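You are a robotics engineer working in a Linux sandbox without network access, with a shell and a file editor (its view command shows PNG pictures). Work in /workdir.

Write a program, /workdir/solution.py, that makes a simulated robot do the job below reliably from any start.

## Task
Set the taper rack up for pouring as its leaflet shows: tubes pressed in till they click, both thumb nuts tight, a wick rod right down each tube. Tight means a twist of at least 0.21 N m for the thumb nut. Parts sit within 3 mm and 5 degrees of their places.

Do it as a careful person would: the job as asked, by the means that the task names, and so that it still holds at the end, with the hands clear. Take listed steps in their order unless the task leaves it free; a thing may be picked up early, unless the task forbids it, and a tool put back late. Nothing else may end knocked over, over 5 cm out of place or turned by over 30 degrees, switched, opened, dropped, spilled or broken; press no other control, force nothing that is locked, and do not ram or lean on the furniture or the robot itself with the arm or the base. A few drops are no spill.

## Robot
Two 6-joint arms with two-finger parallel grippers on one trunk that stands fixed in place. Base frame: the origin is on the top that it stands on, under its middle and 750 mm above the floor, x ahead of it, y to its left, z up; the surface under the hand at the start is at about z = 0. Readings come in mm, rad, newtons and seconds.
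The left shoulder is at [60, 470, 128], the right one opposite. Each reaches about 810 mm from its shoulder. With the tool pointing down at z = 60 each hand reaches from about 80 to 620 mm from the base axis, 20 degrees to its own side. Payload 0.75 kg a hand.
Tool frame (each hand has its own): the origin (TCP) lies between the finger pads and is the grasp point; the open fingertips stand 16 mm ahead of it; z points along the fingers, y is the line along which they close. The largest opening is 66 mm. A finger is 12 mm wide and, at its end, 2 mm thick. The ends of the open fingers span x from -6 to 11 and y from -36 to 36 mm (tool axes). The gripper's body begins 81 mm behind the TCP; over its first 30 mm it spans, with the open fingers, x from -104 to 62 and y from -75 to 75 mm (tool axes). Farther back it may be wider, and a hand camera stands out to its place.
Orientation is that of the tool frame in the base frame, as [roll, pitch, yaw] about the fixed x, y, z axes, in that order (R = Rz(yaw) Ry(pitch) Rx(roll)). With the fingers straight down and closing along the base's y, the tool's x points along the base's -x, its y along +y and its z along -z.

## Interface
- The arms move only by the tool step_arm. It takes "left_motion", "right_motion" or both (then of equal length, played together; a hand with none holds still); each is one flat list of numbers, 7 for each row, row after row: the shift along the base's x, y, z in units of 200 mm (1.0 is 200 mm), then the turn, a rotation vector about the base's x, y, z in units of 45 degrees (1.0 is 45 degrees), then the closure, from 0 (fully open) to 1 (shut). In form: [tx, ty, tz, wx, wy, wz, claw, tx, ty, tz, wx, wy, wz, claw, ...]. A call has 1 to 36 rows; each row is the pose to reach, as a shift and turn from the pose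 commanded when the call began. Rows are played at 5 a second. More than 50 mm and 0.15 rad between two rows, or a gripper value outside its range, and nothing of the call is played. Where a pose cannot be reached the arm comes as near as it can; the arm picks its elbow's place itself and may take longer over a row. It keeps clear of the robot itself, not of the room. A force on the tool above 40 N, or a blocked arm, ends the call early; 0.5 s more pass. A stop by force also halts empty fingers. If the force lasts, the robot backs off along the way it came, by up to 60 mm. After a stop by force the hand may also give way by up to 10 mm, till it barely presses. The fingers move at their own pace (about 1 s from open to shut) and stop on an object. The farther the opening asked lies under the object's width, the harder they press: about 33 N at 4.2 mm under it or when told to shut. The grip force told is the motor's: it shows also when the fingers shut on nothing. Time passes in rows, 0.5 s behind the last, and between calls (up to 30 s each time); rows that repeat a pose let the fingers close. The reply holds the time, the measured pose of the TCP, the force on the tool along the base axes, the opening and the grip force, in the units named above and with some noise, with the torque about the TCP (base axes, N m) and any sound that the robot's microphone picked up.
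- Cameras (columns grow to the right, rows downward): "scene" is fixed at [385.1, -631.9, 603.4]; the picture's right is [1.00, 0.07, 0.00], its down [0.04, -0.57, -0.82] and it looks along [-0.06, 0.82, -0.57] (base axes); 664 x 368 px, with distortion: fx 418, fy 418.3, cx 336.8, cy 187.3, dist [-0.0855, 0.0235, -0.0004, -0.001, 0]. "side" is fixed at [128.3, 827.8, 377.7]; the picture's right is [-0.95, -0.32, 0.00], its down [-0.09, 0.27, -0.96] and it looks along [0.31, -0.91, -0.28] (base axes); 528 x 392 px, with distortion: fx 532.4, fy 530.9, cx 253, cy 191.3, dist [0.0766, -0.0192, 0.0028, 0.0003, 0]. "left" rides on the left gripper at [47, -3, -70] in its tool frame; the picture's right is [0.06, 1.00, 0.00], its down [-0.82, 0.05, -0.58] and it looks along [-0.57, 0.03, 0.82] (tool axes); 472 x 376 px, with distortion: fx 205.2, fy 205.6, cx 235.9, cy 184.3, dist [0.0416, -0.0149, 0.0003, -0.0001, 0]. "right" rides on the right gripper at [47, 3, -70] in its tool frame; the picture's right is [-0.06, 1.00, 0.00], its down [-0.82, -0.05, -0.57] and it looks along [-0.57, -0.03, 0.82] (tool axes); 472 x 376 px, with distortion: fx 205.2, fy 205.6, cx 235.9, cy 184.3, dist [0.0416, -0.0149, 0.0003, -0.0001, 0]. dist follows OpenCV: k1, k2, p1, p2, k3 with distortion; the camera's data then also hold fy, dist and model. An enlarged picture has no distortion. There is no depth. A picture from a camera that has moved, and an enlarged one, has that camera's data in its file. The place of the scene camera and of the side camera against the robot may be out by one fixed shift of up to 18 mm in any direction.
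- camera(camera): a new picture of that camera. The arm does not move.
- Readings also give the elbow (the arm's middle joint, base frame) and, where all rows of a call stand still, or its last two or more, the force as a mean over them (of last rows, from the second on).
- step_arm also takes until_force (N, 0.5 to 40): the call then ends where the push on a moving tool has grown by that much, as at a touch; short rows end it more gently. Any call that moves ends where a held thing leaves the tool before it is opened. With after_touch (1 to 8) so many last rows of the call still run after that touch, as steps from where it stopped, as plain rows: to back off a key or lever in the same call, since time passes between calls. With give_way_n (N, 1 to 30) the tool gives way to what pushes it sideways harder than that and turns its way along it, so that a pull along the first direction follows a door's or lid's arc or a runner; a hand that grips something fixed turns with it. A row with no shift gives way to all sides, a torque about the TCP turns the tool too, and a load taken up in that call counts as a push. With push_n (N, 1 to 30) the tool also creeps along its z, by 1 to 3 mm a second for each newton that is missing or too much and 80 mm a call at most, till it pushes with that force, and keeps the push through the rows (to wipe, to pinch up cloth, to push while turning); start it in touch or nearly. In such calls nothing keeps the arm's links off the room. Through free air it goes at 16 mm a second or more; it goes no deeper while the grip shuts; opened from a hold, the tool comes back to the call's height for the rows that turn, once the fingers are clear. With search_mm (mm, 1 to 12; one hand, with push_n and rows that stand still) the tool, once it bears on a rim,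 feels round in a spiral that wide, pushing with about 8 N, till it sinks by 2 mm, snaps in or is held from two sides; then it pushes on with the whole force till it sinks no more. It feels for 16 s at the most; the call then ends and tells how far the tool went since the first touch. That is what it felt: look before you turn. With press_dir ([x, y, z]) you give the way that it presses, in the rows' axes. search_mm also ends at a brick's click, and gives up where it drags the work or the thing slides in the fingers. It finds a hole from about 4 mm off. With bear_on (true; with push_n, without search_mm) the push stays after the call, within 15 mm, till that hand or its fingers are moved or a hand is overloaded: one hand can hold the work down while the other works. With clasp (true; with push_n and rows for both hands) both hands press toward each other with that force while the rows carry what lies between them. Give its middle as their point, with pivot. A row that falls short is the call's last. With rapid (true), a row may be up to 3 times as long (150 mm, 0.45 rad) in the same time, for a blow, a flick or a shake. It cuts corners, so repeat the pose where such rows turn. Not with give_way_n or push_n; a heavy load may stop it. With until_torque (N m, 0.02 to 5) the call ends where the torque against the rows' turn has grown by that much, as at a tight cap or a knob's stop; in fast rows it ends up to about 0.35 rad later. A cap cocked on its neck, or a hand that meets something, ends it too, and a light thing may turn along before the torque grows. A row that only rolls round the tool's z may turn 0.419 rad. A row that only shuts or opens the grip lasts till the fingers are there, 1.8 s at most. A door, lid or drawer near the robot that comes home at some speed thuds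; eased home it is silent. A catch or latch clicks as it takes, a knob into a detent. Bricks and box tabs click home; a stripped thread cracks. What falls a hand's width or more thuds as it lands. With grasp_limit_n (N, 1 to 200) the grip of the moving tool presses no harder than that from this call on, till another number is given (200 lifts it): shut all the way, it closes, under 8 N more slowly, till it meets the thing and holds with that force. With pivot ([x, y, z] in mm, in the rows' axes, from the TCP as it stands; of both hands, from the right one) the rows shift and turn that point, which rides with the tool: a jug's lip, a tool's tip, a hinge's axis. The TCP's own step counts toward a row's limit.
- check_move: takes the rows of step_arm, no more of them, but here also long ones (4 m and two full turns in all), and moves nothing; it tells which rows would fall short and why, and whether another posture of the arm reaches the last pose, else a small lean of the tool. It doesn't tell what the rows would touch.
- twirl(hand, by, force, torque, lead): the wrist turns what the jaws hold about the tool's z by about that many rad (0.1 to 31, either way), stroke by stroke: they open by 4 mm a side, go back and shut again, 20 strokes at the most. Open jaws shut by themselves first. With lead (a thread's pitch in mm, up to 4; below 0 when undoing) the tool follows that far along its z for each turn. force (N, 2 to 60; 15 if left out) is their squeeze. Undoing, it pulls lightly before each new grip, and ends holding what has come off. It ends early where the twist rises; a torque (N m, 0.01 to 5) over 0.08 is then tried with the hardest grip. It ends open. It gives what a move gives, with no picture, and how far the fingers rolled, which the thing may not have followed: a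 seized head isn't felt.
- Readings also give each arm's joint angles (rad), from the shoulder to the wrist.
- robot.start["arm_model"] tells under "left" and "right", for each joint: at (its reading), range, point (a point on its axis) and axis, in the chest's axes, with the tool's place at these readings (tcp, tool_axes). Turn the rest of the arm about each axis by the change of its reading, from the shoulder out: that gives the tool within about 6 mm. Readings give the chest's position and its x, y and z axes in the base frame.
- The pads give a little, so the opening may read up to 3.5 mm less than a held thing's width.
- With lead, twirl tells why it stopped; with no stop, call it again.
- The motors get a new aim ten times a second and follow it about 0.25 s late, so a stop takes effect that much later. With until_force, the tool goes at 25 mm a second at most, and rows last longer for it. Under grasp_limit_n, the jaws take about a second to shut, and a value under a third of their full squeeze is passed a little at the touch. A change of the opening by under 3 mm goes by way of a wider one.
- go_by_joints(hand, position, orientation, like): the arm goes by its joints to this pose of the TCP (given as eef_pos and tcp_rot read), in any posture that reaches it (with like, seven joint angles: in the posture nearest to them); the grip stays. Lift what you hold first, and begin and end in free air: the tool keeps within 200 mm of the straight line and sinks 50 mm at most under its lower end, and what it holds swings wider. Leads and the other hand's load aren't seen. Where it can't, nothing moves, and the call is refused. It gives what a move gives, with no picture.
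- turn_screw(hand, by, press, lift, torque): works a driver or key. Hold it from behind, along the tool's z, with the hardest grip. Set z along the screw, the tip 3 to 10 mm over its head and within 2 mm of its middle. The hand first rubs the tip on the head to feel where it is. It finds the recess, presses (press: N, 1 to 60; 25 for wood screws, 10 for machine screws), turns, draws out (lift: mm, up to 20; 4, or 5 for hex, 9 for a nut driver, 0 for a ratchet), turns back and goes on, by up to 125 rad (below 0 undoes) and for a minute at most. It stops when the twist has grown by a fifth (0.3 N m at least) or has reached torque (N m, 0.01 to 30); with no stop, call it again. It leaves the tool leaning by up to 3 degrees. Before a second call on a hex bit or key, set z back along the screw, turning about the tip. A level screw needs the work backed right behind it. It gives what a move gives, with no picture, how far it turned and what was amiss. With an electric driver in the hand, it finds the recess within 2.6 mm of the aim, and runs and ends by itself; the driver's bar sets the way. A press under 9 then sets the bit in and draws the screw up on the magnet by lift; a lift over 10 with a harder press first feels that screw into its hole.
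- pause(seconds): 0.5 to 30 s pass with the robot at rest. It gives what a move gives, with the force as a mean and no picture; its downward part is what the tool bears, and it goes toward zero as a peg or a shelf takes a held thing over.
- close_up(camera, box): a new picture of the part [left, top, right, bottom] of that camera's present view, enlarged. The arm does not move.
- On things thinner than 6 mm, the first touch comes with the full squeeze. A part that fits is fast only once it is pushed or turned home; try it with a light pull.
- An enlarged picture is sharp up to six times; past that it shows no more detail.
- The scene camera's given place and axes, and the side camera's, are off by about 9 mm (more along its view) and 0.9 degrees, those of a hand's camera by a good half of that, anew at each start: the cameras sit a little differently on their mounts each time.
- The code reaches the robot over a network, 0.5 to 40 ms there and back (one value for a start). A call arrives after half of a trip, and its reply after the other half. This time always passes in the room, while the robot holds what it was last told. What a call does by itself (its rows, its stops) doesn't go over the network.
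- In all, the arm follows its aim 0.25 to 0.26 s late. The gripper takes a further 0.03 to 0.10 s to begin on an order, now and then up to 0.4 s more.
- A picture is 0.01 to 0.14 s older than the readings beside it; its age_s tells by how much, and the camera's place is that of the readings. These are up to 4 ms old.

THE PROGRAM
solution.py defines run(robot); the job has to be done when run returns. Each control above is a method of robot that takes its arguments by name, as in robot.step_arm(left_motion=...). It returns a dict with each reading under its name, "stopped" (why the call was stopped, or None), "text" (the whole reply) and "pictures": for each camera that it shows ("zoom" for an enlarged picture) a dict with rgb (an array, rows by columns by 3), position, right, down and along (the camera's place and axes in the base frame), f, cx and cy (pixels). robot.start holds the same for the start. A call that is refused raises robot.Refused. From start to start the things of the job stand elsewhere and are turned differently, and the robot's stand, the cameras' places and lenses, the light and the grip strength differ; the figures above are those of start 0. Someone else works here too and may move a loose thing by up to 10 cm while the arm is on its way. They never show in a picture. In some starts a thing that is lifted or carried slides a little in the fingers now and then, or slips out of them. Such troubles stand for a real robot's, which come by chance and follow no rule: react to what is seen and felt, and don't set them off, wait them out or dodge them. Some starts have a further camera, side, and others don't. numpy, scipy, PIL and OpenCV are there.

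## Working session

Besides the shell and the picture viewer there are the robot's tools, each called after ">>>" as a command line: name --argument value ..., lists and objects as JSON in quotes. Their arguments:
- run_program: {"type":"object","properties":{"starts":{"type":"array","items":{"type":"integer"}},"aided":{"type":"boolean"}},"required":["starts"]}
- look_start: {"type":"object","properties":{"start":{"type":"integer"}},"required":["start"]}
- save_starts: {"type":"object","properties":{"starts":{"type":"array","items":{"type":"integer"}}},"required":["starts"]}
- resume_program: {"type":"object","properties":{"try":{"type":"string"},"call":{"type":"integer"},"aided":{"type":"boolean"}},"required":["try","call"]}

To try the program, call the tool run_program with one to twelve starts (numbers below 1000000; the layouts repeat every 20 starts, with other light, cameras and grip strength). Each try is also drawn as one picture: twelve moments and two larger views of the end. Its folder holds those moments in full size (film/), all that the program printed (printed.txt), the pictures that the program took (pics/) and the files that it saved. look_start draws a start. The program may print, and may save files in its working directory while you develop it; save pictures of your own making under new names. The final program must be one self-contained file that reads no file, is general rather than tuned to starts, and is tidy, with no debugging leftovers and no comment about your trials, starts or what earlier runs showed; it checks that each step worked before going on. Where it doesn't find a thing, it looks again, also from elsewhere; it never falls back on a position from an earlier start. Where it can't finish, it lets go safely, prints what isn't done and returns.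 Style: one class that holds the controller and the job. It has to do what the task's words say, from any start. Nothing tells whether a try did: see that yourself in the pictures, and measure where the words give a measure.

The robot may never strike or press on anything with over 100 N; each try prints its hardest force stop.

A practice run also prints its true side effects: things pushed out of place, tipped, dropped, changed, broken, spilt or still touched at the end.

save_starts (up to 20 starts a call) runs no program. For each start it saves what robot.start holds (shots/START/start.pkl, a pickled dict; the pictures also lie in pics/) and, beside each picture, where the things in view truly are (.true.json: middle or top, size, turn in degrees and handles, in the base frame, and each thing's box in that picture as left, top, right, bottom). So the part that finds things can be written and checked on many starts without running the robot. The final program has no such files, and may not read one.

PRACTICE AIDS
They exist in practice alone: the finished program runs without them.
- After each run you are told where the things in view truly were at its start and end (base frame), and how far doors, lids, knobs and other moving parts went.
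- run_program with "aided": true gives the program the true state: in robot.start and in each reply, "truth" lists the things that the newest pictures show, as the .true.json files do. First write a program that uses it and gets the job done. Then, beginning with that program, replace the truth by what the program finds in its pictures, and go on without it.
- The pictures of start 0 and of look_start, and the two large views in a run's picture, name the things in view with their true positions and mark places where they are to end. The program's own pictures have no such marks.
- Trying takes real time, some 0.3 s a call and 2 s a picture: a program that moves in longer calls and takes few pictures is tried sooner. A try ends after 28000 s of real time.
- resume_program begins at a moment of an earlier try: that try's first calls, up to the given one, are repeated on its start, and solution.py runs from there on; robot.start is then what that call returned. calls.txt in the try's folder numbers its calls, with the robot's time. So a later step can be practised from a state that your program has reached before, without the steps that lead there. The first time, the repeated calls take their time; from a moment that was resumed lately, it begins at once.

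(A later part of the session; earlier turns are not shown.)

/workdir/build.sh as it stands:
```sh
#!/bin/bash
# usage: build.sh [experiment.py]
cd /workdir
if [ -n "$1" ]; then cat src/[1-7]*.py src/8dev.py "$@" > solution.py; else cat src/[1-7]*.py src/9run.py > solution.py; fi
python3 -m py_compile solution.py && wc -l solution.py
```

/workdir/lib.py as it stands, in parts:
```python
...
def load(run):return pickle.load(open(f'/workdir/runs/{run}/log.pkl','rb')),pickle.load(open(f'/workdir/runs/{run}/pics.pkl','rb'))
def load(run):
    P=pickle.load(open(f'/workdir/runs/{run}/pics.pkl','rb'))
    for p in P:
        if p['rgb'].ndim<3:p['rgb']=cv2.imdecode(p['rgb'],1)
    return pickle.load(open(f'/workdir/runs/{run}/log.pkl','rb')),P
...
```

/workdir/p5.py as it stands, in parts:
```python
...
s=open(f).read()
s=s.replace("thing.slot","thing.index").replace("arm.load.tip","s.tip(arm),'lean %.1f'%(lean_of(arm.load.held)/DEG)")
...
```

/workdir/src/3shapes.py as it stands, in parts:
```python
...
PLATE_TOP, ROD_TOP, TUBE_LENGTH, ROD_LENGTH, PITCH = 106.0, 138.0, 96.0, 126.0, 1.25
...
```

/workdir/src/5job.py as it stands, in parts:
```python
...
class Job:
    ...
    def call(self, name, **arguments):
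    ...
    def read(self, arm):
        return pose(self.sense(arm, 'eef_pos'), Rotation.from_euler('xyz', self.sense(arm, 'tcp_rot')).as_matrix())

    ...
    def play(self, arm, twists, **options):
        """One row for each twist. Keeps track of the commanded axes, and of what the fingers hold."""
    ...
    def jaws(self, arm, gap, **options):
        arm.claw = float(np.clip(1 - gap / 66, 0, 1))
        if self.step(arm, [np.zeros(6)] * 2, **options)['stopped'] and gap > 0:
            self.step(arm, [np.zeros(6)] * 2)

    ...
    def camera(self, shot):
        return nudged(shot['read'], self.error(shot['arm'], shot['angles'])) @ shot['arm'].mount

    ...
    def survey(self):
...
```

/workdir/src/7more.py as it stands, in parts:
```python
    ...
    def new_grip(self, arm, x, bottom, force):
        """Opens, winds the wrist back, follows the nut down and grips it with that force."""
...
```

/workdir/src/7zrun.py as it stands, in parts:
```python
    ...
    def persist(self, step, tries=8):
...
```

```bash
cd /workdir; grep -v "  spot" runs/025_start52/out.txt | cut -c1-200 | head -60; echo ...; grep -v "  spot" runs/025_start52/out.txt | awk '/===== set_nut/{f=1} /===== set_rod/{f=0} f' | cut -c1-200
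```

```text
#0 t0 ===== survey
#15 t15 locate left rack True 0.80 [419.45  89.31 120.59] moved [  0.51   0.98   0.66  -3.14 -17.53  -0.81]
#17 t19 locate left tube block True 0.96 [381.68 322.71  76.17] moved [-0.02 -0.01 -1.92  8.27 -2.73 -1.22]
#22 t27 locate right rack True 0.90 [416.46  92.55 121.17] moved [-2.78  5.6   5.02 -9.   -8.78 -3.88]
#24 t31 locate right rod block True 0.98 [ 434.63 -125.22   77.11] moved [-0.06  0.04 -1.02  7.13 -1.43 -0.52]
#28 t39 locate left trough True 0.84 [269.89 132.11  93.25] moved [-0.09 -0.11 -2.8   0.37 -2.26 -0.19]
#30 t46 locate left nut True 0.65 [123.28 149.47   0.01] moved [ 0.    0.    0.01  1.29 -0.54 -0.01]
#33 t54 locate right nut True 0.85 [ 178.97 -111.88    0.74] moved [-0.03  0.02  0.77  2.72  3.48 -0.51]
#33 t54 ===== set_tube
#37 t62 locate left rack True 0.84 [418.06  90.79 121.07] moved [-0.   -0.09 -0.14 -1.85 -0.08  0.6 ]
#44 t77   settle 3 [0.22 0.86 1.38] stretch 549 tilt 30
#47 t84   settle 2 [ 1.15 -0.48  1.26] stretch 542 tilt 30
#48 t85   grasp miss [ 0.16 -0.06  0.25  3.45  0.98  0.3 ] held [122.21  20.6  -17.75]
#53 t100   lift 45 [ -1.11  -0.9   -2.11 -13.37 -14.45  56.22] gap 61.0 grip 2.6 F [ 6.4 -0.8 -6.1]
Trying again: the arm does not get where it should.
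#55 t102 ===== set_tube
#58 t110 locate left tube block True 0.91 [379.42 324.07  76.62] moved [ 0.23 -0.02  0.04  0.32  0.29 -0.31]
#64 t120   settle 2 [-0.28  0.71  0.86] stretch 345 tilt 10
#66 t124   grasp miss [ 0.04  0.18 -0.07 -1.68 -0.29  0.31] held [ -2.88  -0.12 -15.01]
#67 t126   lift 45 [ 0.44 -0.19 -0.17  0.9   1.51 45.74] gap 21.1 grip 21.4 F [ 0.2 -0.7 -2.1]
#72 t136 locate left rack True 0.76 [372.89  65.75  96.28] moved [ 0.08 -0.1  -4.62 -5.86  5.74 -0.14]
#72 t136   load 0.73 [-0.13  0.1   0.   -0.22 -0.02  0.23] tip [13.45  0.43 79.36] lean 9.9
#75 t144   settle 3 [ 0.4  -0.05  0.21] stretch 556 tilt 10
#76 t146    step_arm STOP stopped in row 7 (left hand): until_force HEARD snap
#76 t146   sink (26, 9) [-0.   -1.31 -1.42] F [-2.3  0.9 -2.5] latched 1
#78 t149   lift 45 [ 0.09  0.06  0.15  0.57  0.21 42.8 ] gap 30.5 grip 0.0 F [-1.5  2.6 -1.9]
#78 t149 ===== set_tube
#82 t156 locate left tube block True 0.90 [380.09 324.7   76.58] moved [ 0.17 -0.02 -0.06  0.42  0.39 -0.31]
#89 t168   settle 3 [-0.47 -0.5  -1.14] stretch 370 tilt 5
#91 t172   grasp miss [ 0.01  0.4  -0.39 -0.62 -0.55 -2.56] held [ -2.03  -0.09 -17.97]
#92 t174   lift 45 [ 0.03 -0.03 -0.02  0.97 -0.58 47.54] gap 20.5 grip 22.2 F [ 0.  -0.6 -3. ]
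#97 t184 locate left rack True 0.88 [371.91  64.92  96.47] moved [ 0.11 -0.06  0.14 -0.16  1.68  0.75]
#97 t184   load 0.76 [-0.35 -0.35 -0.   -0.13  0.81  0.76] tip [ 6.31  0.88 76.89] lean 4.6
#98 t188   settle 1 [ 0.01  0.48 -0.07] stretch 541 tilt 5
#99 t191    step_arm STOP stopped in row 15 (left hand): until_force HEARD snap
#99 t191   sink (26, 9) [  0.07  -0.32 -15.01] F [ 0.1 -0.9 -0.8] latched 2
#101 t195   lift 45 [-0.61 -0.53 -0.18  1.98 -2.68 54.21] gap 30.5 grip 0.0 F [-0.3 -0.5 -1.3]
#101 t195 ===== set_tube
#105 t201 locate left tube block True 0.93 [380.19 324.48  76.61] moved [ 0.13 -0.   -0.04 -0.16  0.83 -0.26]
#111 t211   settle 2 [-0.99 -0.07 -0.54] stretch 433 tilt 0
#113 t215   grasp miss [-0.04  0.01  0.01 -0.25  0.34 -1.07] held [ -0.59  -0.11 -15.42]
#114 t217   lift 45 [ 0.28  0.    0.04  0.37 -0.04 45.08] gap 20.6 grip 21.8 F [ 0.3 -0.5 -1.8]
#119 t227 locate left rack True 0.74 [371.37  64.45  96.56] moved [0.2  0.   0.03 0.06 1.44 0.73]
#119 t227   load 0.80 [-0.83  0.67  0.    1.08  1.32  2.03] tip [ 0.04  0.59 78.52] lean -0.6
#122 t236   settle 3 [0.18 0.55 0.44] stretch 528 tilt 1
#123 t240    step_arm STOP stopped in row 15 (left hand): until_force HEARD snap
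#123 t240   sink (26, 9) [ -0.32  -0.22 -15.81] F [ 0.5 -0.3 -0.1] latched 3
#125 t243   lift 45 [-0.55 -0.44 -0.07  0.94 -1.57 50.46] gap 30.2 grip 0.1 F [ 0.6 -1.  -1.7]
#125 t243 ===== set_tube
#129 t248 locate left tube block True 0.91 [381.15 324.37  76.75] moved [ 0.15  0.    0.06 -0.   -0.02 -0.01]
#135 t258   settle 2 [ 0.45 -0.29  0.87] stretch 423 tilt 0
#137 t261   grasp miss [ 0.07  0.08 -0.2  -1.42  0.1  -0.23] held [ -0.33  -0.04 -14.61]
#138 t264   lift 45 [-0.24  0.07  0.21 -0.13 -0.85 44.48] gap 20.8 grip 22.0 F [ 0.4 -0.3 -2.6]
#143 t273 locate left rack True 0.73 [370.01  64.55  96.68] moved [-0.18  0.12 -0.04  0.15  1.2   0.89]
#143 t273   load 0.82 [-0.42 -0.12  0.   -0.06  0.71  1.38] tip [ 0.25  0.34 80.  ] lean -0.1
#144 t278   settle 1 [-0.15 -0.39  1.16] stretch 493 tilt 0
#145 t282    step_arm STOP stopped in row 16 (left hand): until_force HEARD snap
#145 t282   sink (26, 9) [ -0.03   0.38 -17.02] F [-1.1  1.1 -3. ] latched 4
#147 t285   lift 45 [-0.43 -0.42 -0.07  1.69 -2.56 50.81] gap 30.3 grip 0.0 F [ 0.6  0.1 -2. ]
#147 t285 ===== set_trough
...
#176 t342 ===== set_nut
#179 t345 locate left nut True 0.71 [125.17 147.18  -0.01] moved [-0.02 -0.02  0.    0.55  0.17 -0.03]
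#183 t352   settle 1 [ 0.33 -0.2  -0.6 ] stretch 352 tilt 0
#185 t356   grasp miss [ 0.14  0.25  0.38 -0.98  2.1  -1.29] held [-1.29  0.06 18.95]
#186 t358   lift 45 [ 0.14  0.02  0.09  0.24 -0.91 45.38] gap 26.1 grip 21.6 F [-0.3 -0.6 -2.6]
#191 t364 locate left rack True 0.73 [369.97  64.07  97.06] moved [0.03 0.07 0.14 0.51 1.72 0.54]
#192 t364   load 0.72 [ 3.86  0.74 -0.   -0.08  0.65 -2.77] tip [-0.65  0.12 21.73] lean 3.8
#195 t373   settle 2 [-0.62  0.21 -0.84] stretch 459 tilt 4
#196 t377    step_arm STOP stopped in row 14 (left hand): until_force HEARD None
#196 t377   sink (14, 6, 0.8) [ 0.69  0.28 -7.51] F [ 2.2 -1.3 -3.7] latched 4
#196 t377   over stud 118.0 -4.4
#198 t380    stroke 3.7 F [ 2.9 -1.   0.6] M [-0.17  0.    0.04] gap 26.7
#200 t385   over stud 117.2593326835861 3.0
#203 t390    stroke 5.6 F [ 1.5  1.1 -0.7] M [-0.2  -0.09  0.03] gap 26.6
#205 t395   over stud 116.14604385665828 2.5
#208 t401    stroke 5.6 F [ 0.2 -0.6 -0.2] M [-0.19  0.    0.05] gap 27.0
#210 t405   over stud 115.0331529170882 1.4
#213 t411    stroke 5.6 F [-0.1  0.   0.2] M [-0.17 -0.11 -0.01] gap 27.4
#215 t416   over stud 113.92085880855471 0.2
#218 t421    stroke 5.6 F [0.7 0.1 0.5] M [-0.23  0.03  0.04] gap 26.9
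#220 t426   over stud 112.80677420691144 1.8
#223 t432    stroke 5.6 F [ 2.2 -1.1  4.5] M [-0.01  0.07  0.07] gap 27.3
#225 t436   over stud 111.69388326734136 1.6
#228 t442    stroke 5.6 F [ 3.2 -1.6  2. ] M [-0.09  0.07  0.07] gap 26.8
#230 t446   over stud 110.58019655305583 -0.5
#233 t451    step_arm STOP stopped in row 7 (left hand): the torque grew by the amount asked HEARD None
#233 t451    stroke 5.6 F [-1.   2.   0.1] M [-0.07  0.05 -0.06] gap 26.4
#235 t454   over stud 110.5 2.4
twist 0.210
#252 t479   tighten [0.23, 0.19, 0.17, 0.17, 0.16, 0.09, 0.08, 0.03, 0.01, 0.1, 0.14, 0.24, 0.24, 0.27, 0.25] F [ 3.1 -1.3  3.1]
#254 t481   over stud 110.5 -0.3
#257 t484    step_arm STOP stopped in row 2 (left hand): the torque grew by the amount asked HEARD None
#257 t484    stroke 5.6 F [ 0.8 -0.1 -0.5] M [-0.07 -0.02 -0.06] gap 28.0
#259 t486   over stud 110.5 -0.4
twist 0.195
#276 t511   tighten [0.21, 0.26, 0.23, 0.23, 0.18, 0.16, 0.1, 0.13, 0.08, 0.05, 0.02, 0.15, 0.23, 0.21, 0.21] F [ 0.3  0.3 -0.2]
#278 t513   over stud 110.5 -0.2
#281 t516    step_arm STOP stopped in row 2 (left hand): the torque grew by the amount asked HEARD None
#281 t516    stroke 5.6 F [ 0.5 -0.5  0.9] M [ 0.01  0.12 -0.01] gap 27.8
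#283 t518   over stud 110.5 -0.0
twist 0.250
#300 t543   tighten [0.21, 0.3, 0.3, 0.22, 0.22, 0.19, 0.16, 0.1, 0.12, 0.05, 0.02, 0.02, 0.08, 0.24, 0.24] F [ 2.7 -1.5  1.9]
#302 t546   lift 45 [-0.45 -0.52 -0.15 -0.01 -2.9  50.14] gap 44.6 grip 0.1 F [ 1.   0.6 -2.5]
seat nut 115 [0.2 0.7 0.2]
#304 t546 ===== set_nut
#308 t555 locate right nut True 0.81 [ 179.82 -111.71    0.77] moved [ 0.02 -0.   -0.04 -0.4   0.82 -0.41]
#314 t566   settle 3 [-0.09  0.62 -0.31] stretch 399 tilt 0
#316 t569   grasp miss [-0.39  0.09 -0.07  0.18 -0.31  0.51] held [-0.92 -0.05 20.53]
#317 t571   lift 45 [ 0.18 -0.03  0.15  0.2   1.09 45.49] gap 26.3 grip 21.7 F [-0.1  1.2 -2.9]
#322 t578 locate right rack True 0.77 [371.45  66.87  97.27] moved [ 0.02  0.35 -0.12  1.22 -1.18  0.61]
#323 t578   load 0.71 [-0.06 -0.15  0.    0.31  0.65 -0.  ] tip [-1.63 -0.13 20.53] lean -0.3
#328 t590   settle 4 [0.31 0.47 1.41] stretch 575 tilt 0
#329 t594    step_arm STOP stopped in row 14 (right hand): until_force HEARD None
#329 t594   sink (14, 6, 0.8) [-0.5  -0.36 -9.99] F [-3.  -4.7 -4.3] latched 4
#329 t594   over stud 118.0 -4.6
#331 t596    stroke 2.1 F [0.8 0.  0. ] M [0.05 0.01 0.02] gap 26.8
#333 t601   over stud 117.58918130314404 1.7
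#336 t607    stroke 5.6 F [1.6 3.6 5.7] M [-0.1   0.07  0.01] gap 27.2
#338 t611   over stud 116.47629036357397 0.0
#341 t617    stroke 5.6 F [0.3 1.  2.5] M [-0.07  0.07  0.04] gap 27.4
#343 t622   over stud 115.36300153664615 0.8
#346 t628    stroke 5.6 F [-1.8 -1.  -0.7] M [0.03 0.01 0.03] gap 27.0
#348 t632   over stud 114.25070742811266 -2.2
#351 t638    stroke 5.6 F [ 0.1 -0.7  0.9] M [-0.04 -0.03  0.05] gap 26.7
#353 t643   over stud 113.13702071382713 2.3
#356 t649    stroke 5.6 F [ 3.1  3.4 -0.3] M [-0.05 -0.02  0.01] gap 27.6
#358 t653   over stud 112.02373188689931 2.1
#361 t659    stroke 5.6 F [-0.7 -2.2  0.3] M [ 0.05 -0.05  0.02] gap 26.7
#363 t664   over stud 110.9110398910081 -0.1
#366 t670    step_arm STOP stopped in row 14 (right hand): the torque grew by the amount asked HEARD None
#366 t670    stroke 5.6 F [ 0.8  0.4 -0.5] M [ 0.   -0.04 -0.06] gap 27.3
#368 t674   over stud 110.5 -4.1
twist 0.175
#385 t699   tighten [0.09, 0.11, 0.1, 0.11, 0.16, 0.18, 0.23, 0.22, 0.19, 0.19, 0.03, 0.12, 0.09, 0.09, 0.14] F [ 2.1 -0.2 -0.6]
#387 t701   over stud 110.5 -3.8
#390 t706    step_arm STOP stopped in row 5 (right hand): the torque grew by the amount asked HEARD None
#390 t706    stroke 5.6 F [-1.1 -2.5  1. ] M [-0.06  0.08 -0.03] gap 18.7
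#392 t708   over stud 110.5 7.1
Trying again: the nut is not between the fingers.
#396 t713 ===== set_nut
#401 t723 locate right rack True 0.74 [371.65  67.01  97.01] moved [ 0.1   0.12 -0.28 -0.54  0.37  0.32]
seat nut -115 [ 0.2  0.5 -4. ]
#410 t741   settle 6 [0.19 0.59 1.95] stretch 569 tilt 0
#412 t744    step_arm STOP stopped in row 4 (right hand): the torque grew by the amount asked HEARD None
#412 t744    stroke 2.1 F [ 0.2 -2.1 -2.3] M [ 0.07 -0.03  0.02] gap 27.5
#414 t748   over stud 110.5 -3.4
twist 0.040
#421 t758   tighten [-0.01, 0.01, -0.04, 0.06, 0.12] F [0.4 0.  0.4]
#423 t760   over stud 110.5 -3.3
#426 t765    step_arm STOP stopped in row 6 (right hand): the torque grew by the amount asked HEARD None
#426 t765    stroke 5.6 F [ 0.  -0.1  3.8] M [-0.11  0.02  0.01] gap 27.4
#428 t767   over stud 110.5 4.8
twist 0.220
#445 t792   tighten [0.08, 0.02, 0.04, 0.06, 0.16, 0.2, 0.26, 0.24, 0.26, 0.28, 0.21, 0.22, 0.2, 0.02, 0.04] F [4.2 4.8 4.5]
#447 t794   over stud 110.5 2.5
#450 t798    step_arm STOP stopped in row 3 (right hand): the torque grew by the amount asked HEARD None
#450 t798    stroke 5.6 F [ 0.5 -1.2 -1.3] M [ 0.13 -0.14  0.03] gap 27.1
#452 t800   over stud 110.5 -0.3
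twist 0.185
#469 t824   tighten [0.17, 0.08, 0.1, 0.06, 0.07, 0.05, 0.12, 0.19, 0.2, 0.23, 0.18, 0.22, 0.22, 0.24, -0.02] F [6.9 6.7 6.3]
#471 t827   over stud 110.5 -0.6
#474 t830    step_arm STOP stopped in row 3 (right hand): the torque grew by the amount asked HEARD None
#474 t830    stroke 5.6 F [-2.8 -3.7 -0.3] M [ 0.09 -0.03  0.  ] gap 27.7
#476 t832   over stud 110.5 0.3
twist 0.250
#493 t857   tighten [0.17, 0.08, 0.11, -0.01, 0.05, 0.06, 0.05, 0.19, 0.21, 0.26, 0.33, 0.27, 0.2, 0.22, 0.14] F [-1.  -2.3 -0.4]
#495 t860   lift 45 [ 1.89 -1.53 -0.13 -0.25  0.19 51.62] gap 44.1 grip 0.1 F [-3.5 -5.6 -1.3]
seat nut -115 [0.2 0.6 0.2]
```

```bash
cd /workdir && grep -v "  spot" runs/025_start19/out.txt | cut -c1-200 | head -50; cat runs/025_start52/printed.txt | tail -5; ls runs/025_start52
```

```text
#0 t0 ===== survey
#15 t15 locate left rack True 0.83 [412.12  53.92  90.51] moved [ 0.11 -0.14  0.52 -5.55  0.39 -1.16]
#17 t19 locate left tube block True 0.90 [397.25 311.81   0.93] moved [-0.04 -0.14  1.02 12.9  -7.96 -0.88]
#22 t27 locate right rack True 0.91 [410.65  54.95  89.12] moved [-1.04  1.48 -0.99 -5.72 -2.37 -0.39]
#24 t31 locate right rod block True 0.98 [ 330.2  -191.78    3.75] moved [-0.09  0.08 -2.32  4.38 -5.74 -1.86]
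#28 t39 locate left trough True 0.89 [239.67  89.27  61.12] moved [-0.05 -0.19  1.25  2.17 -8.28 -0.04]
#30 t44 locate left nut True 0.71 [237.61 280.35  -0.3 ] moved [ 0.01  0.01 -0.29  3.42  2.57 -0.21]
#33 t51 locate right nut False 0.47 [ 452. -258.    0.] moved [  -0.19   -0.05   -0.33   32.27 -127.76    0.24]
#35 t53 locate right nut False 0.41 [ 448. -180.    0.] moved [ 0.05 -0.08  0.07 65.19 23.92 -0.13]
#37 t54 locate right nut False 0.00 [ 416. -242.    0.] moved [0. 0. 0. 0. 0. 0.]
#42 t64 locate left nut False 0.42 [508. 384.   0.] moved [ -0.02   0.04  -0.   -64.22 -39.47   0.06]
#46 t72 locate left nut False 0.47 [506. 378.   0.] moved [ -0.02   0.04  -0.   -62.96 -33.86   0.07]
#49 t78 locate right nut False 0.39 [ 496. -132.    0.] moved [ 0.01 -0.08 -0.16 66.2  -3.15 -0.02]
#53 t86 locate right nut False 0.42 [ 440. -174.    0.] moved [  0.12  -0.2    0.01 128.21  48.17   0.07]
#55 t87 locate right nut False 0.23 [ 448. -252.    0.] moved [  0.04   0.08   0.15 -58.66  26.39   0.05]
#57 t89 locate right nut False 0.00 [ 414. -238.    0.] moved [0. 0. 0. 0. 0. 0.]
#61 t96 locate right nut False 0.18 [ 450. -258.    0.] moved [  0.05   0.08   0.16 -60.47  35.49   0.08]
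#63 t98 locate right nut False 0.44 [ 440. -180.    0.] moved [ 0.05 -0.13 -0.08 73.55 25.    0.03]
#65 t100 locate right nut False 0.33 [ 366. -258.    0.] moved [ 0.   -0.01 -0.    0.88 -0.19 -0.09]
#70 t107 locate left nut False 0.09 [460. 354.   0.] moved [ 0.    0.    0.   -1.55  0.05 -0.  ]
#75 t115 locate right nut False 0.52 [ 476. -350.    0.] moved [ -0.06  -0.07  -0.8   46.6  -42.39  -0.04]
#77 t117 locate right nut False 0.50 [ 400. -352.    0.] moved [ -0.03  -0.03   0.17  21.85 -19.9    0.01]
#80 t122 locate left nut False 0.37 [550. 236.   0.] moved [ -0.03   0.01  -0.02 -11.26 -32.84  -0.  ]
#84 t130 locate left nut False 0.58 [462. 416.   0.] moved [ -0.05   0.01  -0.03 -16.64 -71.09   0.03]
#87 t135 locate right nut False 0.53 [ 392. -302.    0.] moved [ -0.12  -0.05  -0.17  32.12 -76.84   0.27]
#89 t136 locate right nut False 0.00 [ 404. -276.    0.] moved [0. 0. 0. 0. 0. 0.]
#94 t144 locate left nut False 0.42 [510. 320.   0.] moved [ -0.04  -0.02  -0.05   5.92 -80.82   0.05]
#99 t153 locate right nut False 0.40 [ 436. -188.    0.] moved [ 0.07 -0.11 -0.04 76.12 32.69  0.01]
#101 t156 locate right nut False 0.48 [ 388. -366.    0.] moved [-0.01  0.01 -0.    0.52 -0.31  0.08]
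#103 t158 locate right nut False 0.00 [ 408. -198.    0.] moved [-0.01 -0.02 -0.03  0.18 -1.87 -0.03]
Trying again: the nut is not to be seen.
#104 t160 ===== survey
#115 t175 locate left rack True 0.81 [410.92  54.64  89.46] moved [ -0.03   0.    -0.56  -1.42 -15.29  -0.21]
#117 t179 locate left tube block True 0.92 [394.86 311.69  -0.03] moved [-0.02 -0.09 -0.01 11.07 -4.34 -0.15]
#122 t187 locate right rack True 0.91 [411.25  55.84  89.13] moved [ 0.08  0.07 -0.35  1.17  0.07  0.03]
#124 t192 locate right rod block True 0.98 [ 330.47 -191.83    3.68] moved [-0.01  0.02 -2.34  5.89 -4.66 -0.33]
#128 t200 locate left trough True 0.89 [239.31  89.36  61.03] moved [-0.02 -0.1   1.09  1.67 -7.78 -0.03]
#130 t205 locate left nut True 0.72 [237.4  280.75  -1.17] moved [ 0.    0.01 -1.18  3.25  0.91 -0.19]
#133 t211 locate right nut False 0.49 [ 448. -252.    0.] moved [  0.03   0.07   0.11 -74.88  27.26   0.08]
#135 t213 locate right nut False 0.00 [ 414. -238.    0.] moved [0. 0. 0. 0. 0. 0.]
#137 t214 locate right nut False 0.47 [ 440. -176.    0.] moved [ 0.03 -0.07  0.25 72.73 20.27 -0.11]
#142 t225 locate left nut False 0.45 [510. 382.   0.] moved [ -0.01   0.04   0.   -67.63 -37.43   0.02]
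#146 t232 locate left nut False 0.50 [506. 378.   0.] moved [ -0.01   0.04   0.01 -63.78 -33.51   0.04]
#151 t242 locate right nut False 0.41 [ 454. -256.    0.] moved [  0.05   0.07   0.13 -80.76  24.92   0.09]
#153 t244 locate right nut False 0.44 [ 444. -176.    0.] moved [  0.08  -0.13  -0.05 122.48  48.63   0.02]
#155 t246 locate right nut False 0.00 [ 416. -240.    0.] moved [0. 0. 0. 0. 0. 0.]
#159 t253 locate right nut False 0.48 [ 444. -180.    0.] moved [  0.1   -0.13  -0.1  123.19  54.21  -0.01]
#161 t255 locate right nut False 0.19 [ 450. -258.    0.] moved [  0.04   0.05   0.11 -59.8   36.66   0.06]
#163 t256 locate right nut False 0.00 [ 418. -244.    0.] moved [0. 0. 0. 0. 0. 0.]
#168 t263 locate left nut False 0.08 [458. 354.   0.] moved [ 0.    0.    0.   -3.91  3.33 -0.  ]
ok | wall 1835 clock 1052 | latched | 4 | Trying again: the arm does not get where it should. | twist 0.210 | twist 0.195 | twist 0.250 | twist 0.175 | Trying again: the nut is not between the fingers. | twist 0.040 | twist 0.220 | twist 0.185 | twist 0.250 | The rack is set up.
calls.txt
film
film.png
fits.pkl
log.pkl
out.txt
pics
pics.pkl
printed.txt
solution.py
```

```bash
cd /workdir && export OMP_NUM_THREADS=1 && cat > tw.py <<'E'
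import pickle,sys,numpy as np
for run in sys.argv[1:]:
    L=pickle.load(open(f'runs/{run}/log.pkl','rb'));print(run)
    for l in L:
        r=l['r'];kw=l['kw']
        for h in('left','right'):
            m=kw.get(h+'_motion')
            if m is None:continue
            m=np.reshape(m,(-1,7));ang=m[-1,5]*np.pi/4
            if 'until_torque' in kw or (len(m)==5 and abs(abs(ang)-.04)<.003 and np.abs(m[:,:3]).max()==0) or kw.get('grasp_limit_n')==200 and r[h+'_eef_pos'][2]>110 and 23<r[h+'_finger_gap']<30 and r[h+'_eef_pos'][2]<150:
                p=np.array(r[h+'_eef_pos'])
                t=[(t['yaw'],t['centre'][2]) for t in r.get('truth',[]) if t['name']=='thumb nut' and np.linalg.norm(np.array(t['centre'])-p)<40]
                k=[t['yaw'] for t in r.get('truth',[]) if t['name']=='rack base']
                print(l['n'],h,'T' if 'until_torque' in kw else 'G' if 'grasp_limit_n' in kw else ' ','roll %.1f'%np.degrees(r[h+'_joint angles'][6]),'Mz',r[h+'_moment'][2],'gap',r[h+'_finger_gap'],'grip',r[h+'_gripper_force'],'nut',t,'rack',k,(r['stopped'] or '')[:20])
E
python3 tw.py 024_start5 024_start8 | head -70; for f in runs/0{1[2-9],2}*_*/out.txt; do echo $f $(grep "lift 45" $f | grep -o "grip [0-9.]*" | sort -k2 -n | tail -1) $(grep "^twist" $f | cut -d' ' -f2); done
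```

```text
024_start5
315 left T roll -159.9 Mz 0.03 gap 27.4 grip 8.3 nut [(95.0, 114.0)] rack [-94.0] 
320 left T roll -1.3 Mz -0.05 gap 26.8 grip 7.9 nut [(-52.0, 114.0)] rack [-94.0] stopped in row 9 (le
324 left G roll 161.2 Mz -0.01 gap 26.7 grip 32.7 nut [(-52.0, 114.0)] rack [-94.0] 
325 left   roll 159.8 Mz 0.14 gap 26.5 grip 32.5 nut [(-52.0, 114.0)] rack [-94.0] 
326 left   roll 157.6 Mz 0.07 gap 26.4 grip 33.2 nut [(-52.0, 114.0)] rack [-94.0] 
327 left   roll 155.8 Mz 0.14 gap 26.2 grip 33.3 nut [(-53.0, 114.0)] rack [-94.0] 
328 left   roll 153.7 Mz 0.21 gap 26.2 grip 33.3 nut [(-53.0, 114.0)] rack [-94.0] 
329 left   roll 152.1 Mz 0.3 gap 26.2 grip 33.1 nut [(-54.0, 114.0)] rack [-94.0] 
330 left   roll 150.2 Mz 0.31 gap 26.2 grip 32.8 nut [(-55.0, 114.0)] rack [-94.0] 
331 left   roll 148.2 Mz 0.39 gap 26.2 grip 33.0 nut [(-56.0, 114.0)] rack [-94.0] 
024_start8
211 left T roll -160.2 Mz 0.03 gap 27.7 grip 8.4 nut [(-140.0, 115.0)] rack [-93.0] 
216 left T roll -48.3 Mz -0.04 gap 27.1 grip 9.2 nut [(59.0, 114.0)] rack [-93.0] stopped in row 10 (l
220 left G roll 160.3 Mz 0.05 gap 26.8 grip 28.0 nut [(59.0, 114.0)] rack [-93.0] 
221 left   roll 159.4 Mz 0.17 gap 26.8 grip 28.7 nut [(58.0, 114.0)] rack [-93.0] 
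222 left   roll 157.4 Mz 0.21 gap 26.8 grip 28.0 nut [(56.0, 114.0)] rack [-93.0] 
223 left   roll 155.3 Mz 0.24 gap 26.8 grip 28.2 nut [(54.0, 114.0)] rack [-93.0] 
224 left   roll 152.9 Mz 0.24 gap 26.7 grip 28.7 nut [(54.0, 114.0)] rack [-93.0] 
225 left   roll 150.6 Mz 0.2 gap 27.1 grip 28.4 nut [(54.0, 114.0)] rack [-93.0] 
226 left   roll 148.1 Mz 0.2 gap 27.1 grip 28.1 nut [(54.0, 114.0)] rack [-93.0] 
227 left   roll 145.4 Mz 0.16 gap 27.1 grip 27.6 nut [(53.0, 114.0)] rack [-93.0] 
228 left   roll 142.8 Mz 0.13 gap 27.0 grip 28.2 nut [(53.0, 114.0)] rack [-93.0] 
229 left   roll 140.7 Mz 0.09 gap 27.1 grip 27.5 nut [(53.0, 114.0)] rack [-93.0] 
230 left   roll 138.0 Mz 0.07 gap 26.8 grip 27.9 nut [(53.0, 114.0)] rack [-93.0] 
231 left   roll 136.2 Mz 0.08 gap 26.7 grip 28.2 nut [(53.0, 114.0)] rack [-93.0] 
232 left   roll 134.7 Mz 0.19 gap 26.6 grip 27.7 nut [(53.0, 114.0)] rack [-93.0] 
233 left   roll 132.8 Mz 0.29 gap 26.6 grip 28.0 nut [(53.0, 114.0)] rack [-93.0] 
234 left   roll 130.5 Mz 0.3 gap 26.6 grip 28.1 nut [(52.0, 114.0)] rack [-93.0] 
235 left   roll 128.6 Mz 0.32 gap 26.6 grip 28.3 nut [(51.0, 114.0)] rack [-93.0] 
323 right T roll 67.2 Mz -0.1 gap 27.2 grip 9.2 nut [(57.0, 114.0)] rack [-93.0] stopped in row 12 (r
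327 right G roll -160.4 Mz 0.06 gap 26.7 grip 28.0 nut [(57.0, 114.0)] rack [-93.0] 
328 right   roll -160.0 Mz 0.28 gap 26.7 grip 28.1 nut [(57.0, 114.0)] rack [-93.0] 
329 right   roll -158.1 Mz 0.33 gap 26.7 grip 28.0 nut [(55.0, 114.0)] rack [-93.0] 
330 right   roll -155.6 Mz 0.28 gap 27.0 grip 27.9 nut [(55.0, 114.0)] rack [-93.0] 
331 right   roll -153.3 Mz 0.29 gap 27.1 grip 27.6 nut [(55.0, 114.0)] rack [-93.0] 
332 right   roll -150.9 Mz 0.27 gap 27.2 grip 28.0 nut [(54.0, 114.0)] rack [-93.0] 
333 right   roll -147.2 Mz 0.03 gap 26.4 grip 28.7 nut [(54.0, 114.0)] rack [-93.0] 
334 right   roll -145.2 Mz 0.13 gap 26.4 grip 28.0 nut [(54.0, 114.0)] rack [-93.0] 
335 right   roll -142.8 Mz 0.06 gap 26.3 grip 27.9 nut [(54.0, 114.0)] rack [-93.0] 
336 right   roll -141.3 Mz 0.16 gap 26.2 grip 27.7 nut [(54.0, 114.0)] rack [-93.0] 
337 right   roll -139.1 Mz 0.23 gap 26.0 grip 27.4 nut [(53.0, 114.0)] rack [-93.0] 
338 right   roll -137.1 Mz 0.27 gap 26.2 grip 28.3 nut [(53.0, 114.0)] rack [-93.0] 
339 right   roll -134.8 Mz 0.27 gap 25.9 grip 28.5 nut [(53.0, 114.0)] rack [-93.0] 
340 right   roll -131.8 Mz 0.11 gap 25.3 grip 27.4 nut [(53.0, 114.0)] rack [-93.0] 
341 right   roll -130.7 Mz 0.39 gap 25.4 grip 27.7 nut [(52.0, 114.0)] rack [-93.0] 
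runs/012_start4/out.txt
runs/013_start4/out.txt
runs/014_start16/out.txt
runs/015_start2/out.txt grip 25.4
runs/015_start3/out.txt grip 29.0
runs/016_start17/out.txt grip 29.3
runs/016_start3/out.txt grip 29.1
runs/016_start9/out.txt grip 33.1
runs/017_start0/out.txt grip 33.5 0.31 0.31
runs/017_start7/out.txt grip 33.4 0.325 0.31
runs/018_start21/out.txt grip 32.3 0.28500000000000003 0.32
runs/018_start26/out.txt grip 33.5
runs/018_start30/out.txt grip 28.8 0.305
runs/018_start32/out.txt grip 30.6 0.27999999999999997 0.34500000000000003
runs/018_start33/out.txt grip 33.1
runs/018_start35/out.txt grip 33.7 0.3 0.32
runs/019_start17/out.txt grip 29.8
runs/019_start3/out.txt grip 29.4
runs/020_start1/out.txt grip 27.5 0.340 0.305
runs/020_start5/out.txt grip 32.6
runs/020_start8/out.txt grip 28.7 0.320 0.300
runs/021_start5/out.txt grip 33.3 -0.010 -0.005 -0.020 -0.025 -0.025 0.010 -0.020 0.025 -0.025 -0.010 0.000 -0.040 -0.035 -0.020 -0.010 -0.015 -0.010 0.015 -0.035 -0.010 0.000 -0.030 -0.005 -0.030 -0.010 0.005 -0.030 0.010 -0.010 -0.035 -0.025 -0.020 -0.010 -0.005 0.005 -0.010 -0.025 -0.020 -0.015 -0.025 -0.010 -0.005 -0.010 0.025 -0.010 -0.015 -0.005 -0.025 -0.015 -0.025 -0.010 -0.020 -0.010 0.005 -0.005 -0.020 -0.025 -0.015 0.000 -0.035 0.005 -0.015 -0.005
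runs/021_start8/out.txt grip 28.8 0.225 -0.035 -0.020 -0.015 -0.005 -0.005 -0.030 -0.020 -0.035 -0.020 -0.045 -0.030 -0.010 -0.005 -0.020 -0.035 -0.010 -0.015 -0.020 -0.025 -0.005 -0.020 -0.025 -0.040 0.010 0.010 -0.015 -0.025 -0.005 -0.040 -0.025 -0.025 -0.020 -0.035 -0.015 0.000 -0.005 -0.025 -0.020 -0.010 -0.050 -0.025 0.005 -0.005 -0.025 -0.025 -0.010 -0.025 -0.015 -0.005 -0.040 -0.025 -0.005 -0.035 -0.035 -0.025 -0.015 0.005 -0.040 -0.030 -0.020 0.000 -0.050 -0.005 -0.020 -0.010 -0.015 -0.040 -0.005 -0.015 -0.030 -0.040 -0.005 -0.025 -0.020 -0.010 -0.015 0.010 -0.015 -0.020 -0.040 -0.030 -0.015 -0.030 -0.040 -0.015 -0.020 -0.025 -0.020 -0.025 -0.030
runs/022_start5/out.txt grip 33.5
runs/022_start8/out.txt grip 27.8
runs/023_start5/out.txt grip 33.6
runs/023_start8/out.txt grip 28.4
runs/024_start5/out.txt grip 33.6 0.300
runs/024_start8/out.txt grip 28.3 0.260 0.310
runs/025_start14/out.txt grip 27.4 0.040 0.310 0.335
runs/025_start18/out.txt grip 23.9 0.250 0.265
runs/025_start19/out.txt
runs/025_start46/out.txt grip 26.2 0.290 0.305
runs/025_start50/out.txt grip 33.4 0.010 0.300 0.305
runs/025_start52/out.txt grip 22.4 0.210 0.195 0.250 0.175 0.040 0.220 0.185 0.250
```

```bash
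cd /workdir && sed -n 228,238p runs/025_start52/calls.txt | cut -c1-200; cat > solution.py <<'E'
import numpy as np,pickle
from scipy.spatial.transform import Rotation
def run(robot):
    h='left';R=[robot.start]
    def show(tag,r):
        R[0]=r
        p=np.array(r[h+'_eef_pos'])
        if 'truth' not in r:r=dict(r,truth=robot.camera(camera='scene')['truth'])
        t=[(t['yaw'],t['centre'][2]) for t in r.get('truth',[]) if t['name']=='thumb nut' and np.linalg.norm(np.array(t['centre'])-p)<40]
        k=[t['yaw'] for t in r.get('truth',[]) if t['name']=='rack base']
        print(tag,'roll %.1f'%np.degrees(r[h+'_joint angles'][6]),'Mz',r[h+'_moment'][2],'gap',r[h+'_finger_gap'],'grip',r[h+'_gripper_force'],'z',p[2],t,k,(r.get('stopped') or '')[:60],r.get('heard') or '')
    z=Rotation.from_euler('xyz',R[0][h+'_tcp_rot']).as_matrix()[:,2]
    def roll(tag,angles,claw=1,**k):
        show(tag,robot.step_arm(left_motion=np.ravel([np.r_[0,0,0,z*a/(np.pi/4),claw] for a in angles]).tolist(),**k))
    show('start',R[0])
    roll('shut',[0,0],grasp_limit_n=200)
    for i in range(15):roll('slow',[.02,.04,.04,.04,.04])
    for i in range(2):
        roll('open',[0,0],.36);roll('back',[-.3,-.6,-.6],.36);roll('shut',[0,0])
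        roll('mid',list(np.linspace(0,.6,13)[1:])+[.6]*2)
    for i in range(2):
        roll('open',[0,0],.36);roll('back',[-.3,-.6,-.6],.36);roll('shut',[0,0])
        roll('fast',[.4,.8,1.2,1.2,1.2])
    for T in (.2,.25,.3,.35,.4):
        roll('open',[0,0],.36);roll('back',[-.3,-.6,-.6],.36);roll('shut',[0,0])
        roll('until %.2f'%T,list(np.linspace(0,1.2,7)[1:]),until_torque=T)
    roll('open',[0,0],.36)
    r=robot.twirl(hand=h,by=2,force=60,torque=.35);print(r['text'][:400]);show('twirl',r)
    roll('shut',[0,0])
    for i in range(15):roll('undo',[-.02,-.04,-.04,-.04,-.04])
E
```

```text
228 441.9 s step_arm
229 443.0 s step_arm
230 446.3 s step_arm
231 447.1 s step_arm
232 448.8 s step_arm
233 451.1 s step_arm
234 452.2 s step_arm
235 453.9 s step_arm
236 454.6 s step_arm
237 455.9 s step_arm
238 457.5 s step_arm
```

>>> resume_program --try "025_start52" --call 236 --aided true

```text
start 52: the program ran to its end; ended at 571 s after 70 calls; force stops 0; side effects: none; picture: runs/026_start52/film.png
truly, at the start (base frame, mm): rack base middle [421.0, 88.0, 59.0], turned 122.0 degrees; wick rod middle [459.0, -163.0, 71.0], turned 78.0 degrees; wick rod middle [471.0, -109.0, 71.0], turned 78.0 degrees; wick rod middle [418.0, -95.0, 71.0], turned 78.0 degrees; wick rod middle [404.0, -150.0, 71.0], turned 78.0 degrees; pouring trough middle [274.0, 129.0, 10.0], turned 94.0 degrees; mould tube middle [404.0, 289.0, 59.0], turned 78.0 degrees; mould tube middle [416.0, 344.0, 59.0], turned 78.0 degrees; mould tube middle [361.0, 356.0, 59.0], turned 78.0 degrees; mould tube middle [349.0, 301.0, 59.0], turned 78.0 degrees; thumb nut middle [126.0, 146.0, 8.0], turned -152.0 degrees; thumb nut middle [181.0, -114.0, 8.0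], turned 81.0 degrees; rod block middle [438.0, -129.0, 20.0], turned -102.0 degrees; tube block middle [383.0, 322.0, 11.0], turned -102.0 degrees; taper rack leaflet middle [641.0, 3.0, 133.0], turned -88.0 degrees; lantern post middle [410.0, -380.0, 69.0], turned -90.0 degrees
truly, at the end (base frame, mm): rack base middle [371.0, 62.0, 59.0], turned 97.0 degrees; wick rod middle [459.0, -164.0, 71.0], turned 78.0 degrees; wick rod middle [471.0, -109.0, 71.0], turned 78.0 degrees; wick rod middle [418.0, -96.0, 71.0], turned 78.0 degrees; wick rod middle [404.0, -150.0, 71.0], turned 78.0 degrees; pouring trough middle [371.0, 62.0, 108.0], turned 97.0 degrees; mould tube middle [369.0, 82.0, 57.0], turned 83.0 degrees; mould tube middle [364.0, 122.0, 57.0], turned 44.0 degrees; mould tube middle [378.0, 3.0, 57.0], turned 54.0 degrees; mould tube middle [374.0, 42.0, 57.0], turned 55.0 degrees; thumb nut middle [126.0, 146.0, 8.0], turned -152.0 degrees; thumb nut middle [181.0, -114.0, 8.0], turned 81.0 degrees; tube block middle [383.0, 322.0, 11.0], turned -102.0 degrees; lantern post middle [410.0, -380.0, 69.0], turned -90.0 degrees; lantern post middle [410.0, -440.0, 69.0], turned -90.0 degrees; lantern roof middle [295.0, -420.0, 32.0], turned -85.0 degrees
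[] [97.0]  
shut roll -130.5 Mz -0.02 gap 0.1 grip 15.1 z 133.5 [] [97.0]  
until 0.25 roll -175.2 Mz 0.0 gap 0.1 grip 15.5 z 133.5 [] [97.0]  
open roll -175.2 Mz 0.02 gap 41.1 grip 0.0 z 133.7 [] [97.0]  
back roll -141.3 Mz -0.02 gap 42.8 grip 0.0 z 133.2 [] [97.0]  
shut roll -141.0 Mz 0.0 gap 0.0 grip 16.1 z 133.8 [] [97.0]  
until 0.30 roll -175.2 Mz 0.05 gap 0.0 grip 15.7 z 133.6 [] [97.0]  
open roll -175.2 Mz -0.02 gap 41.7 grip 0.0 z 134.8 [] [97.0]  
back roll -141.1 Mz 0.0 gap 41.7 grip 0.0 z 134.7 [] [97.0]  
shut roll -141.1 Mz 0.0 gap 0.1 grip 15.7 z 134.1 [] [97.0]  
until 0.35 roll -175.2 Mz 0.02 gap 0.1 grip 15.7 z 133.6 [] [97.0]  
open roll -175.2 Mz 0.0 gap 41.6 grip 0.1 z 134.8 [] [97.0]  
back roll -141.1 Mz -0.02 gap 41.6 grip 0.1 z 134.7 [] [97.0]  
shut roll -141.0 Mz -0.01 gap 0.0 grip 17.1 z 134.6 [] [97.0]  
until 0.40 roll -175.3 Mz 0.01 gap 0.0 grip 17.2 z 134.4 [] [97.0]  
open roll -175.3 Mz -0.02 gap 41.9 grip 0.1 z 134.6 [] [97.0]  
clock: 546.9
left_eef_pos: [355.9, 178.0, 134.3]
left_tcp_rot: [-3.07, 0.016, -0.745]
left_ft_force: [-0.3, 0.9, -0.3]
left_mean force: [-0.59, 0.9, 0.18]
left_moment: [-0.1, -0.03, -0.02]
left_finger_gap: 0.0
left_gripper_force: 16.9
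left_joint angles: [0.812, 0.237, 0.0, 1.576, -0.072, 1.347, -3.06]
left_elbow: [149.0, 379.1, 406.9]
right_eef_pos: [295.0, -405.5, 285.5]
right_tcp_rot: [-3.067, -
twirl roll -175.3 Mz -0.02 gap 0.0 grip 16.9 z 134.3 [] [97.0] the jaws are shut, and hold nothing 
shut roll -175.3 Mz 0.01 gap 0.0 grip 17.0 z 134.3 [] [97.0]  
undo roll -173.3 Mz -0.01 gap 0.0 grip 17.4 z 133.9 [] [97.0]  
undo roll -171.0 Mz -0.03 gap 0.0 grip 17.2 z 133.8 [] [97.0]  
undo roll -168.4 Mz 0.01 gap 0.0 grip 18.2 z 133.8 [] [97.0]  
undo roll -166.6 Mz -0.03 gap 0.0 grip 17.3 z 133.7 [] [97.0]  
undo roll -164.1 Mz 0.01 gap 0.0 grip 17.4 z 133.7 [] [97.0]  
undo roll -161.7 Mz -0.01 gap 0.0 grip 17.4 z 133.7 [] [97.0]  
undo roll -159.9 Mz -0.02 gap 0.0 grip 17.3 z 133.6 [] [97.0]  
undo roll -157.3 Mz 0.02 gap 0.0 grip 17.2 z 132.8 [] [97.0]  
undo roll -155.2 Mz -0.03 gap 0.0 grip 17.3 z 132.9 [] [97.0]  
undo roll -152.5 Mz 0.01 gap 0.0 grip 17.3 z 132.8 [] [97.0]  
undo roll -150.5 Mz -0.01 gap 0.0 grip 16.6 z 132.8 [] [97.0]  
undo roll -147.9 Mz 0.03 gap 0.0 grip 16.9 z 132.8 [] [97.0]  
undo roll -145.5 Mz -0.04 gap 0.0 grip 17.3 z 132.7 [] [97.0]  
undo roll -143.1 Mz 0.01 gap 0.0 grip 17.2 z 132.7 [] [97.0]  
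undo roll -141.2 Mz -0.02 gap 0.0 grip 17.0 z 132.7 [] [97.0]
```

```bash
cd /workdir && cat > x_tw.py <<'E'
def experiment(s):
    s.survey();s.persist(s.set_trough)
    def tighten(arm):
        h=arm.hand
        def show(tag,r=None):
            r=r or s.reading
            p=np.array(r[h+'_eef_pos'])
            if 'truth' not in r:r=dict(r,truth=s.robot.camera(camera='scene')['truth'])
            t=[(t['yaw'],t['centre'][2]) for t in r.get('truth',[]) if t['name']=='thumb nut' and np.linalg.norm(np.array(t['centre'])-p)<40]
            k=[t['yaw'] for t in r.get('truth',[]) if t['name']=='rack base']
            print('  >',tag,'roll %.1f'%np.degrees(r[h+'_joint angles'][6]),'Mz',r[h+'_moment'][2],'gap',r[h+'_finger_gap'],'grip',r[h+'_gripper_force'],'z',p[2],t,k,(r.get('stopped') or '')[:60],r.get('heard') or '')
        def roll(tag,angles,**k):
            show(tag,s.play(arm,[np.r_[arm.aim[:,2]*a,0,0,0] for a in angles],**k))
        def again():s.new_grip(arm,115,PLATE_TOP,200);show('grip')
        show('start')
        for i in range(15):roll('slow',[.02,.04,.04,.04,.04])
        again();roll('mid',list(np.linspace(0,.8,17)[1:])+[.8]*2)
        again();roll('mid',list(np.linspace(0,.8,17)[1:])+[.8]*2)
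        again();roll('fast',[.4,.8,1.2,1.6,1.6,1.6])
        again();roll('fast',[.4,.8,1.2,1.6,1.6,1.6])
        for T in (.2,.25,.3,.35,.4):
            again();roll('until %.2f'%T,list(np.linspace(0,1.2,9)[1:]),until_torque=T)
        again()
        r=s.call('twirl',hand=h,by=2,force=60,torque=.35);print('  >',r['text'][-500:]);show('twirl',r)
        arm.aim=s.read(arm)[:3,:3];s.jaws(arm,0,grasp_limit_n=200);show('shut')
        for i in range(20):roll('undo',[-.02,-.04,-.04,-.04,-.04])
        raise KeyError
    s.tighten=tighten
    s.persist(s.set_nut)
E
./build.sh x_tw.py
```

```text
2018 solution.py
```

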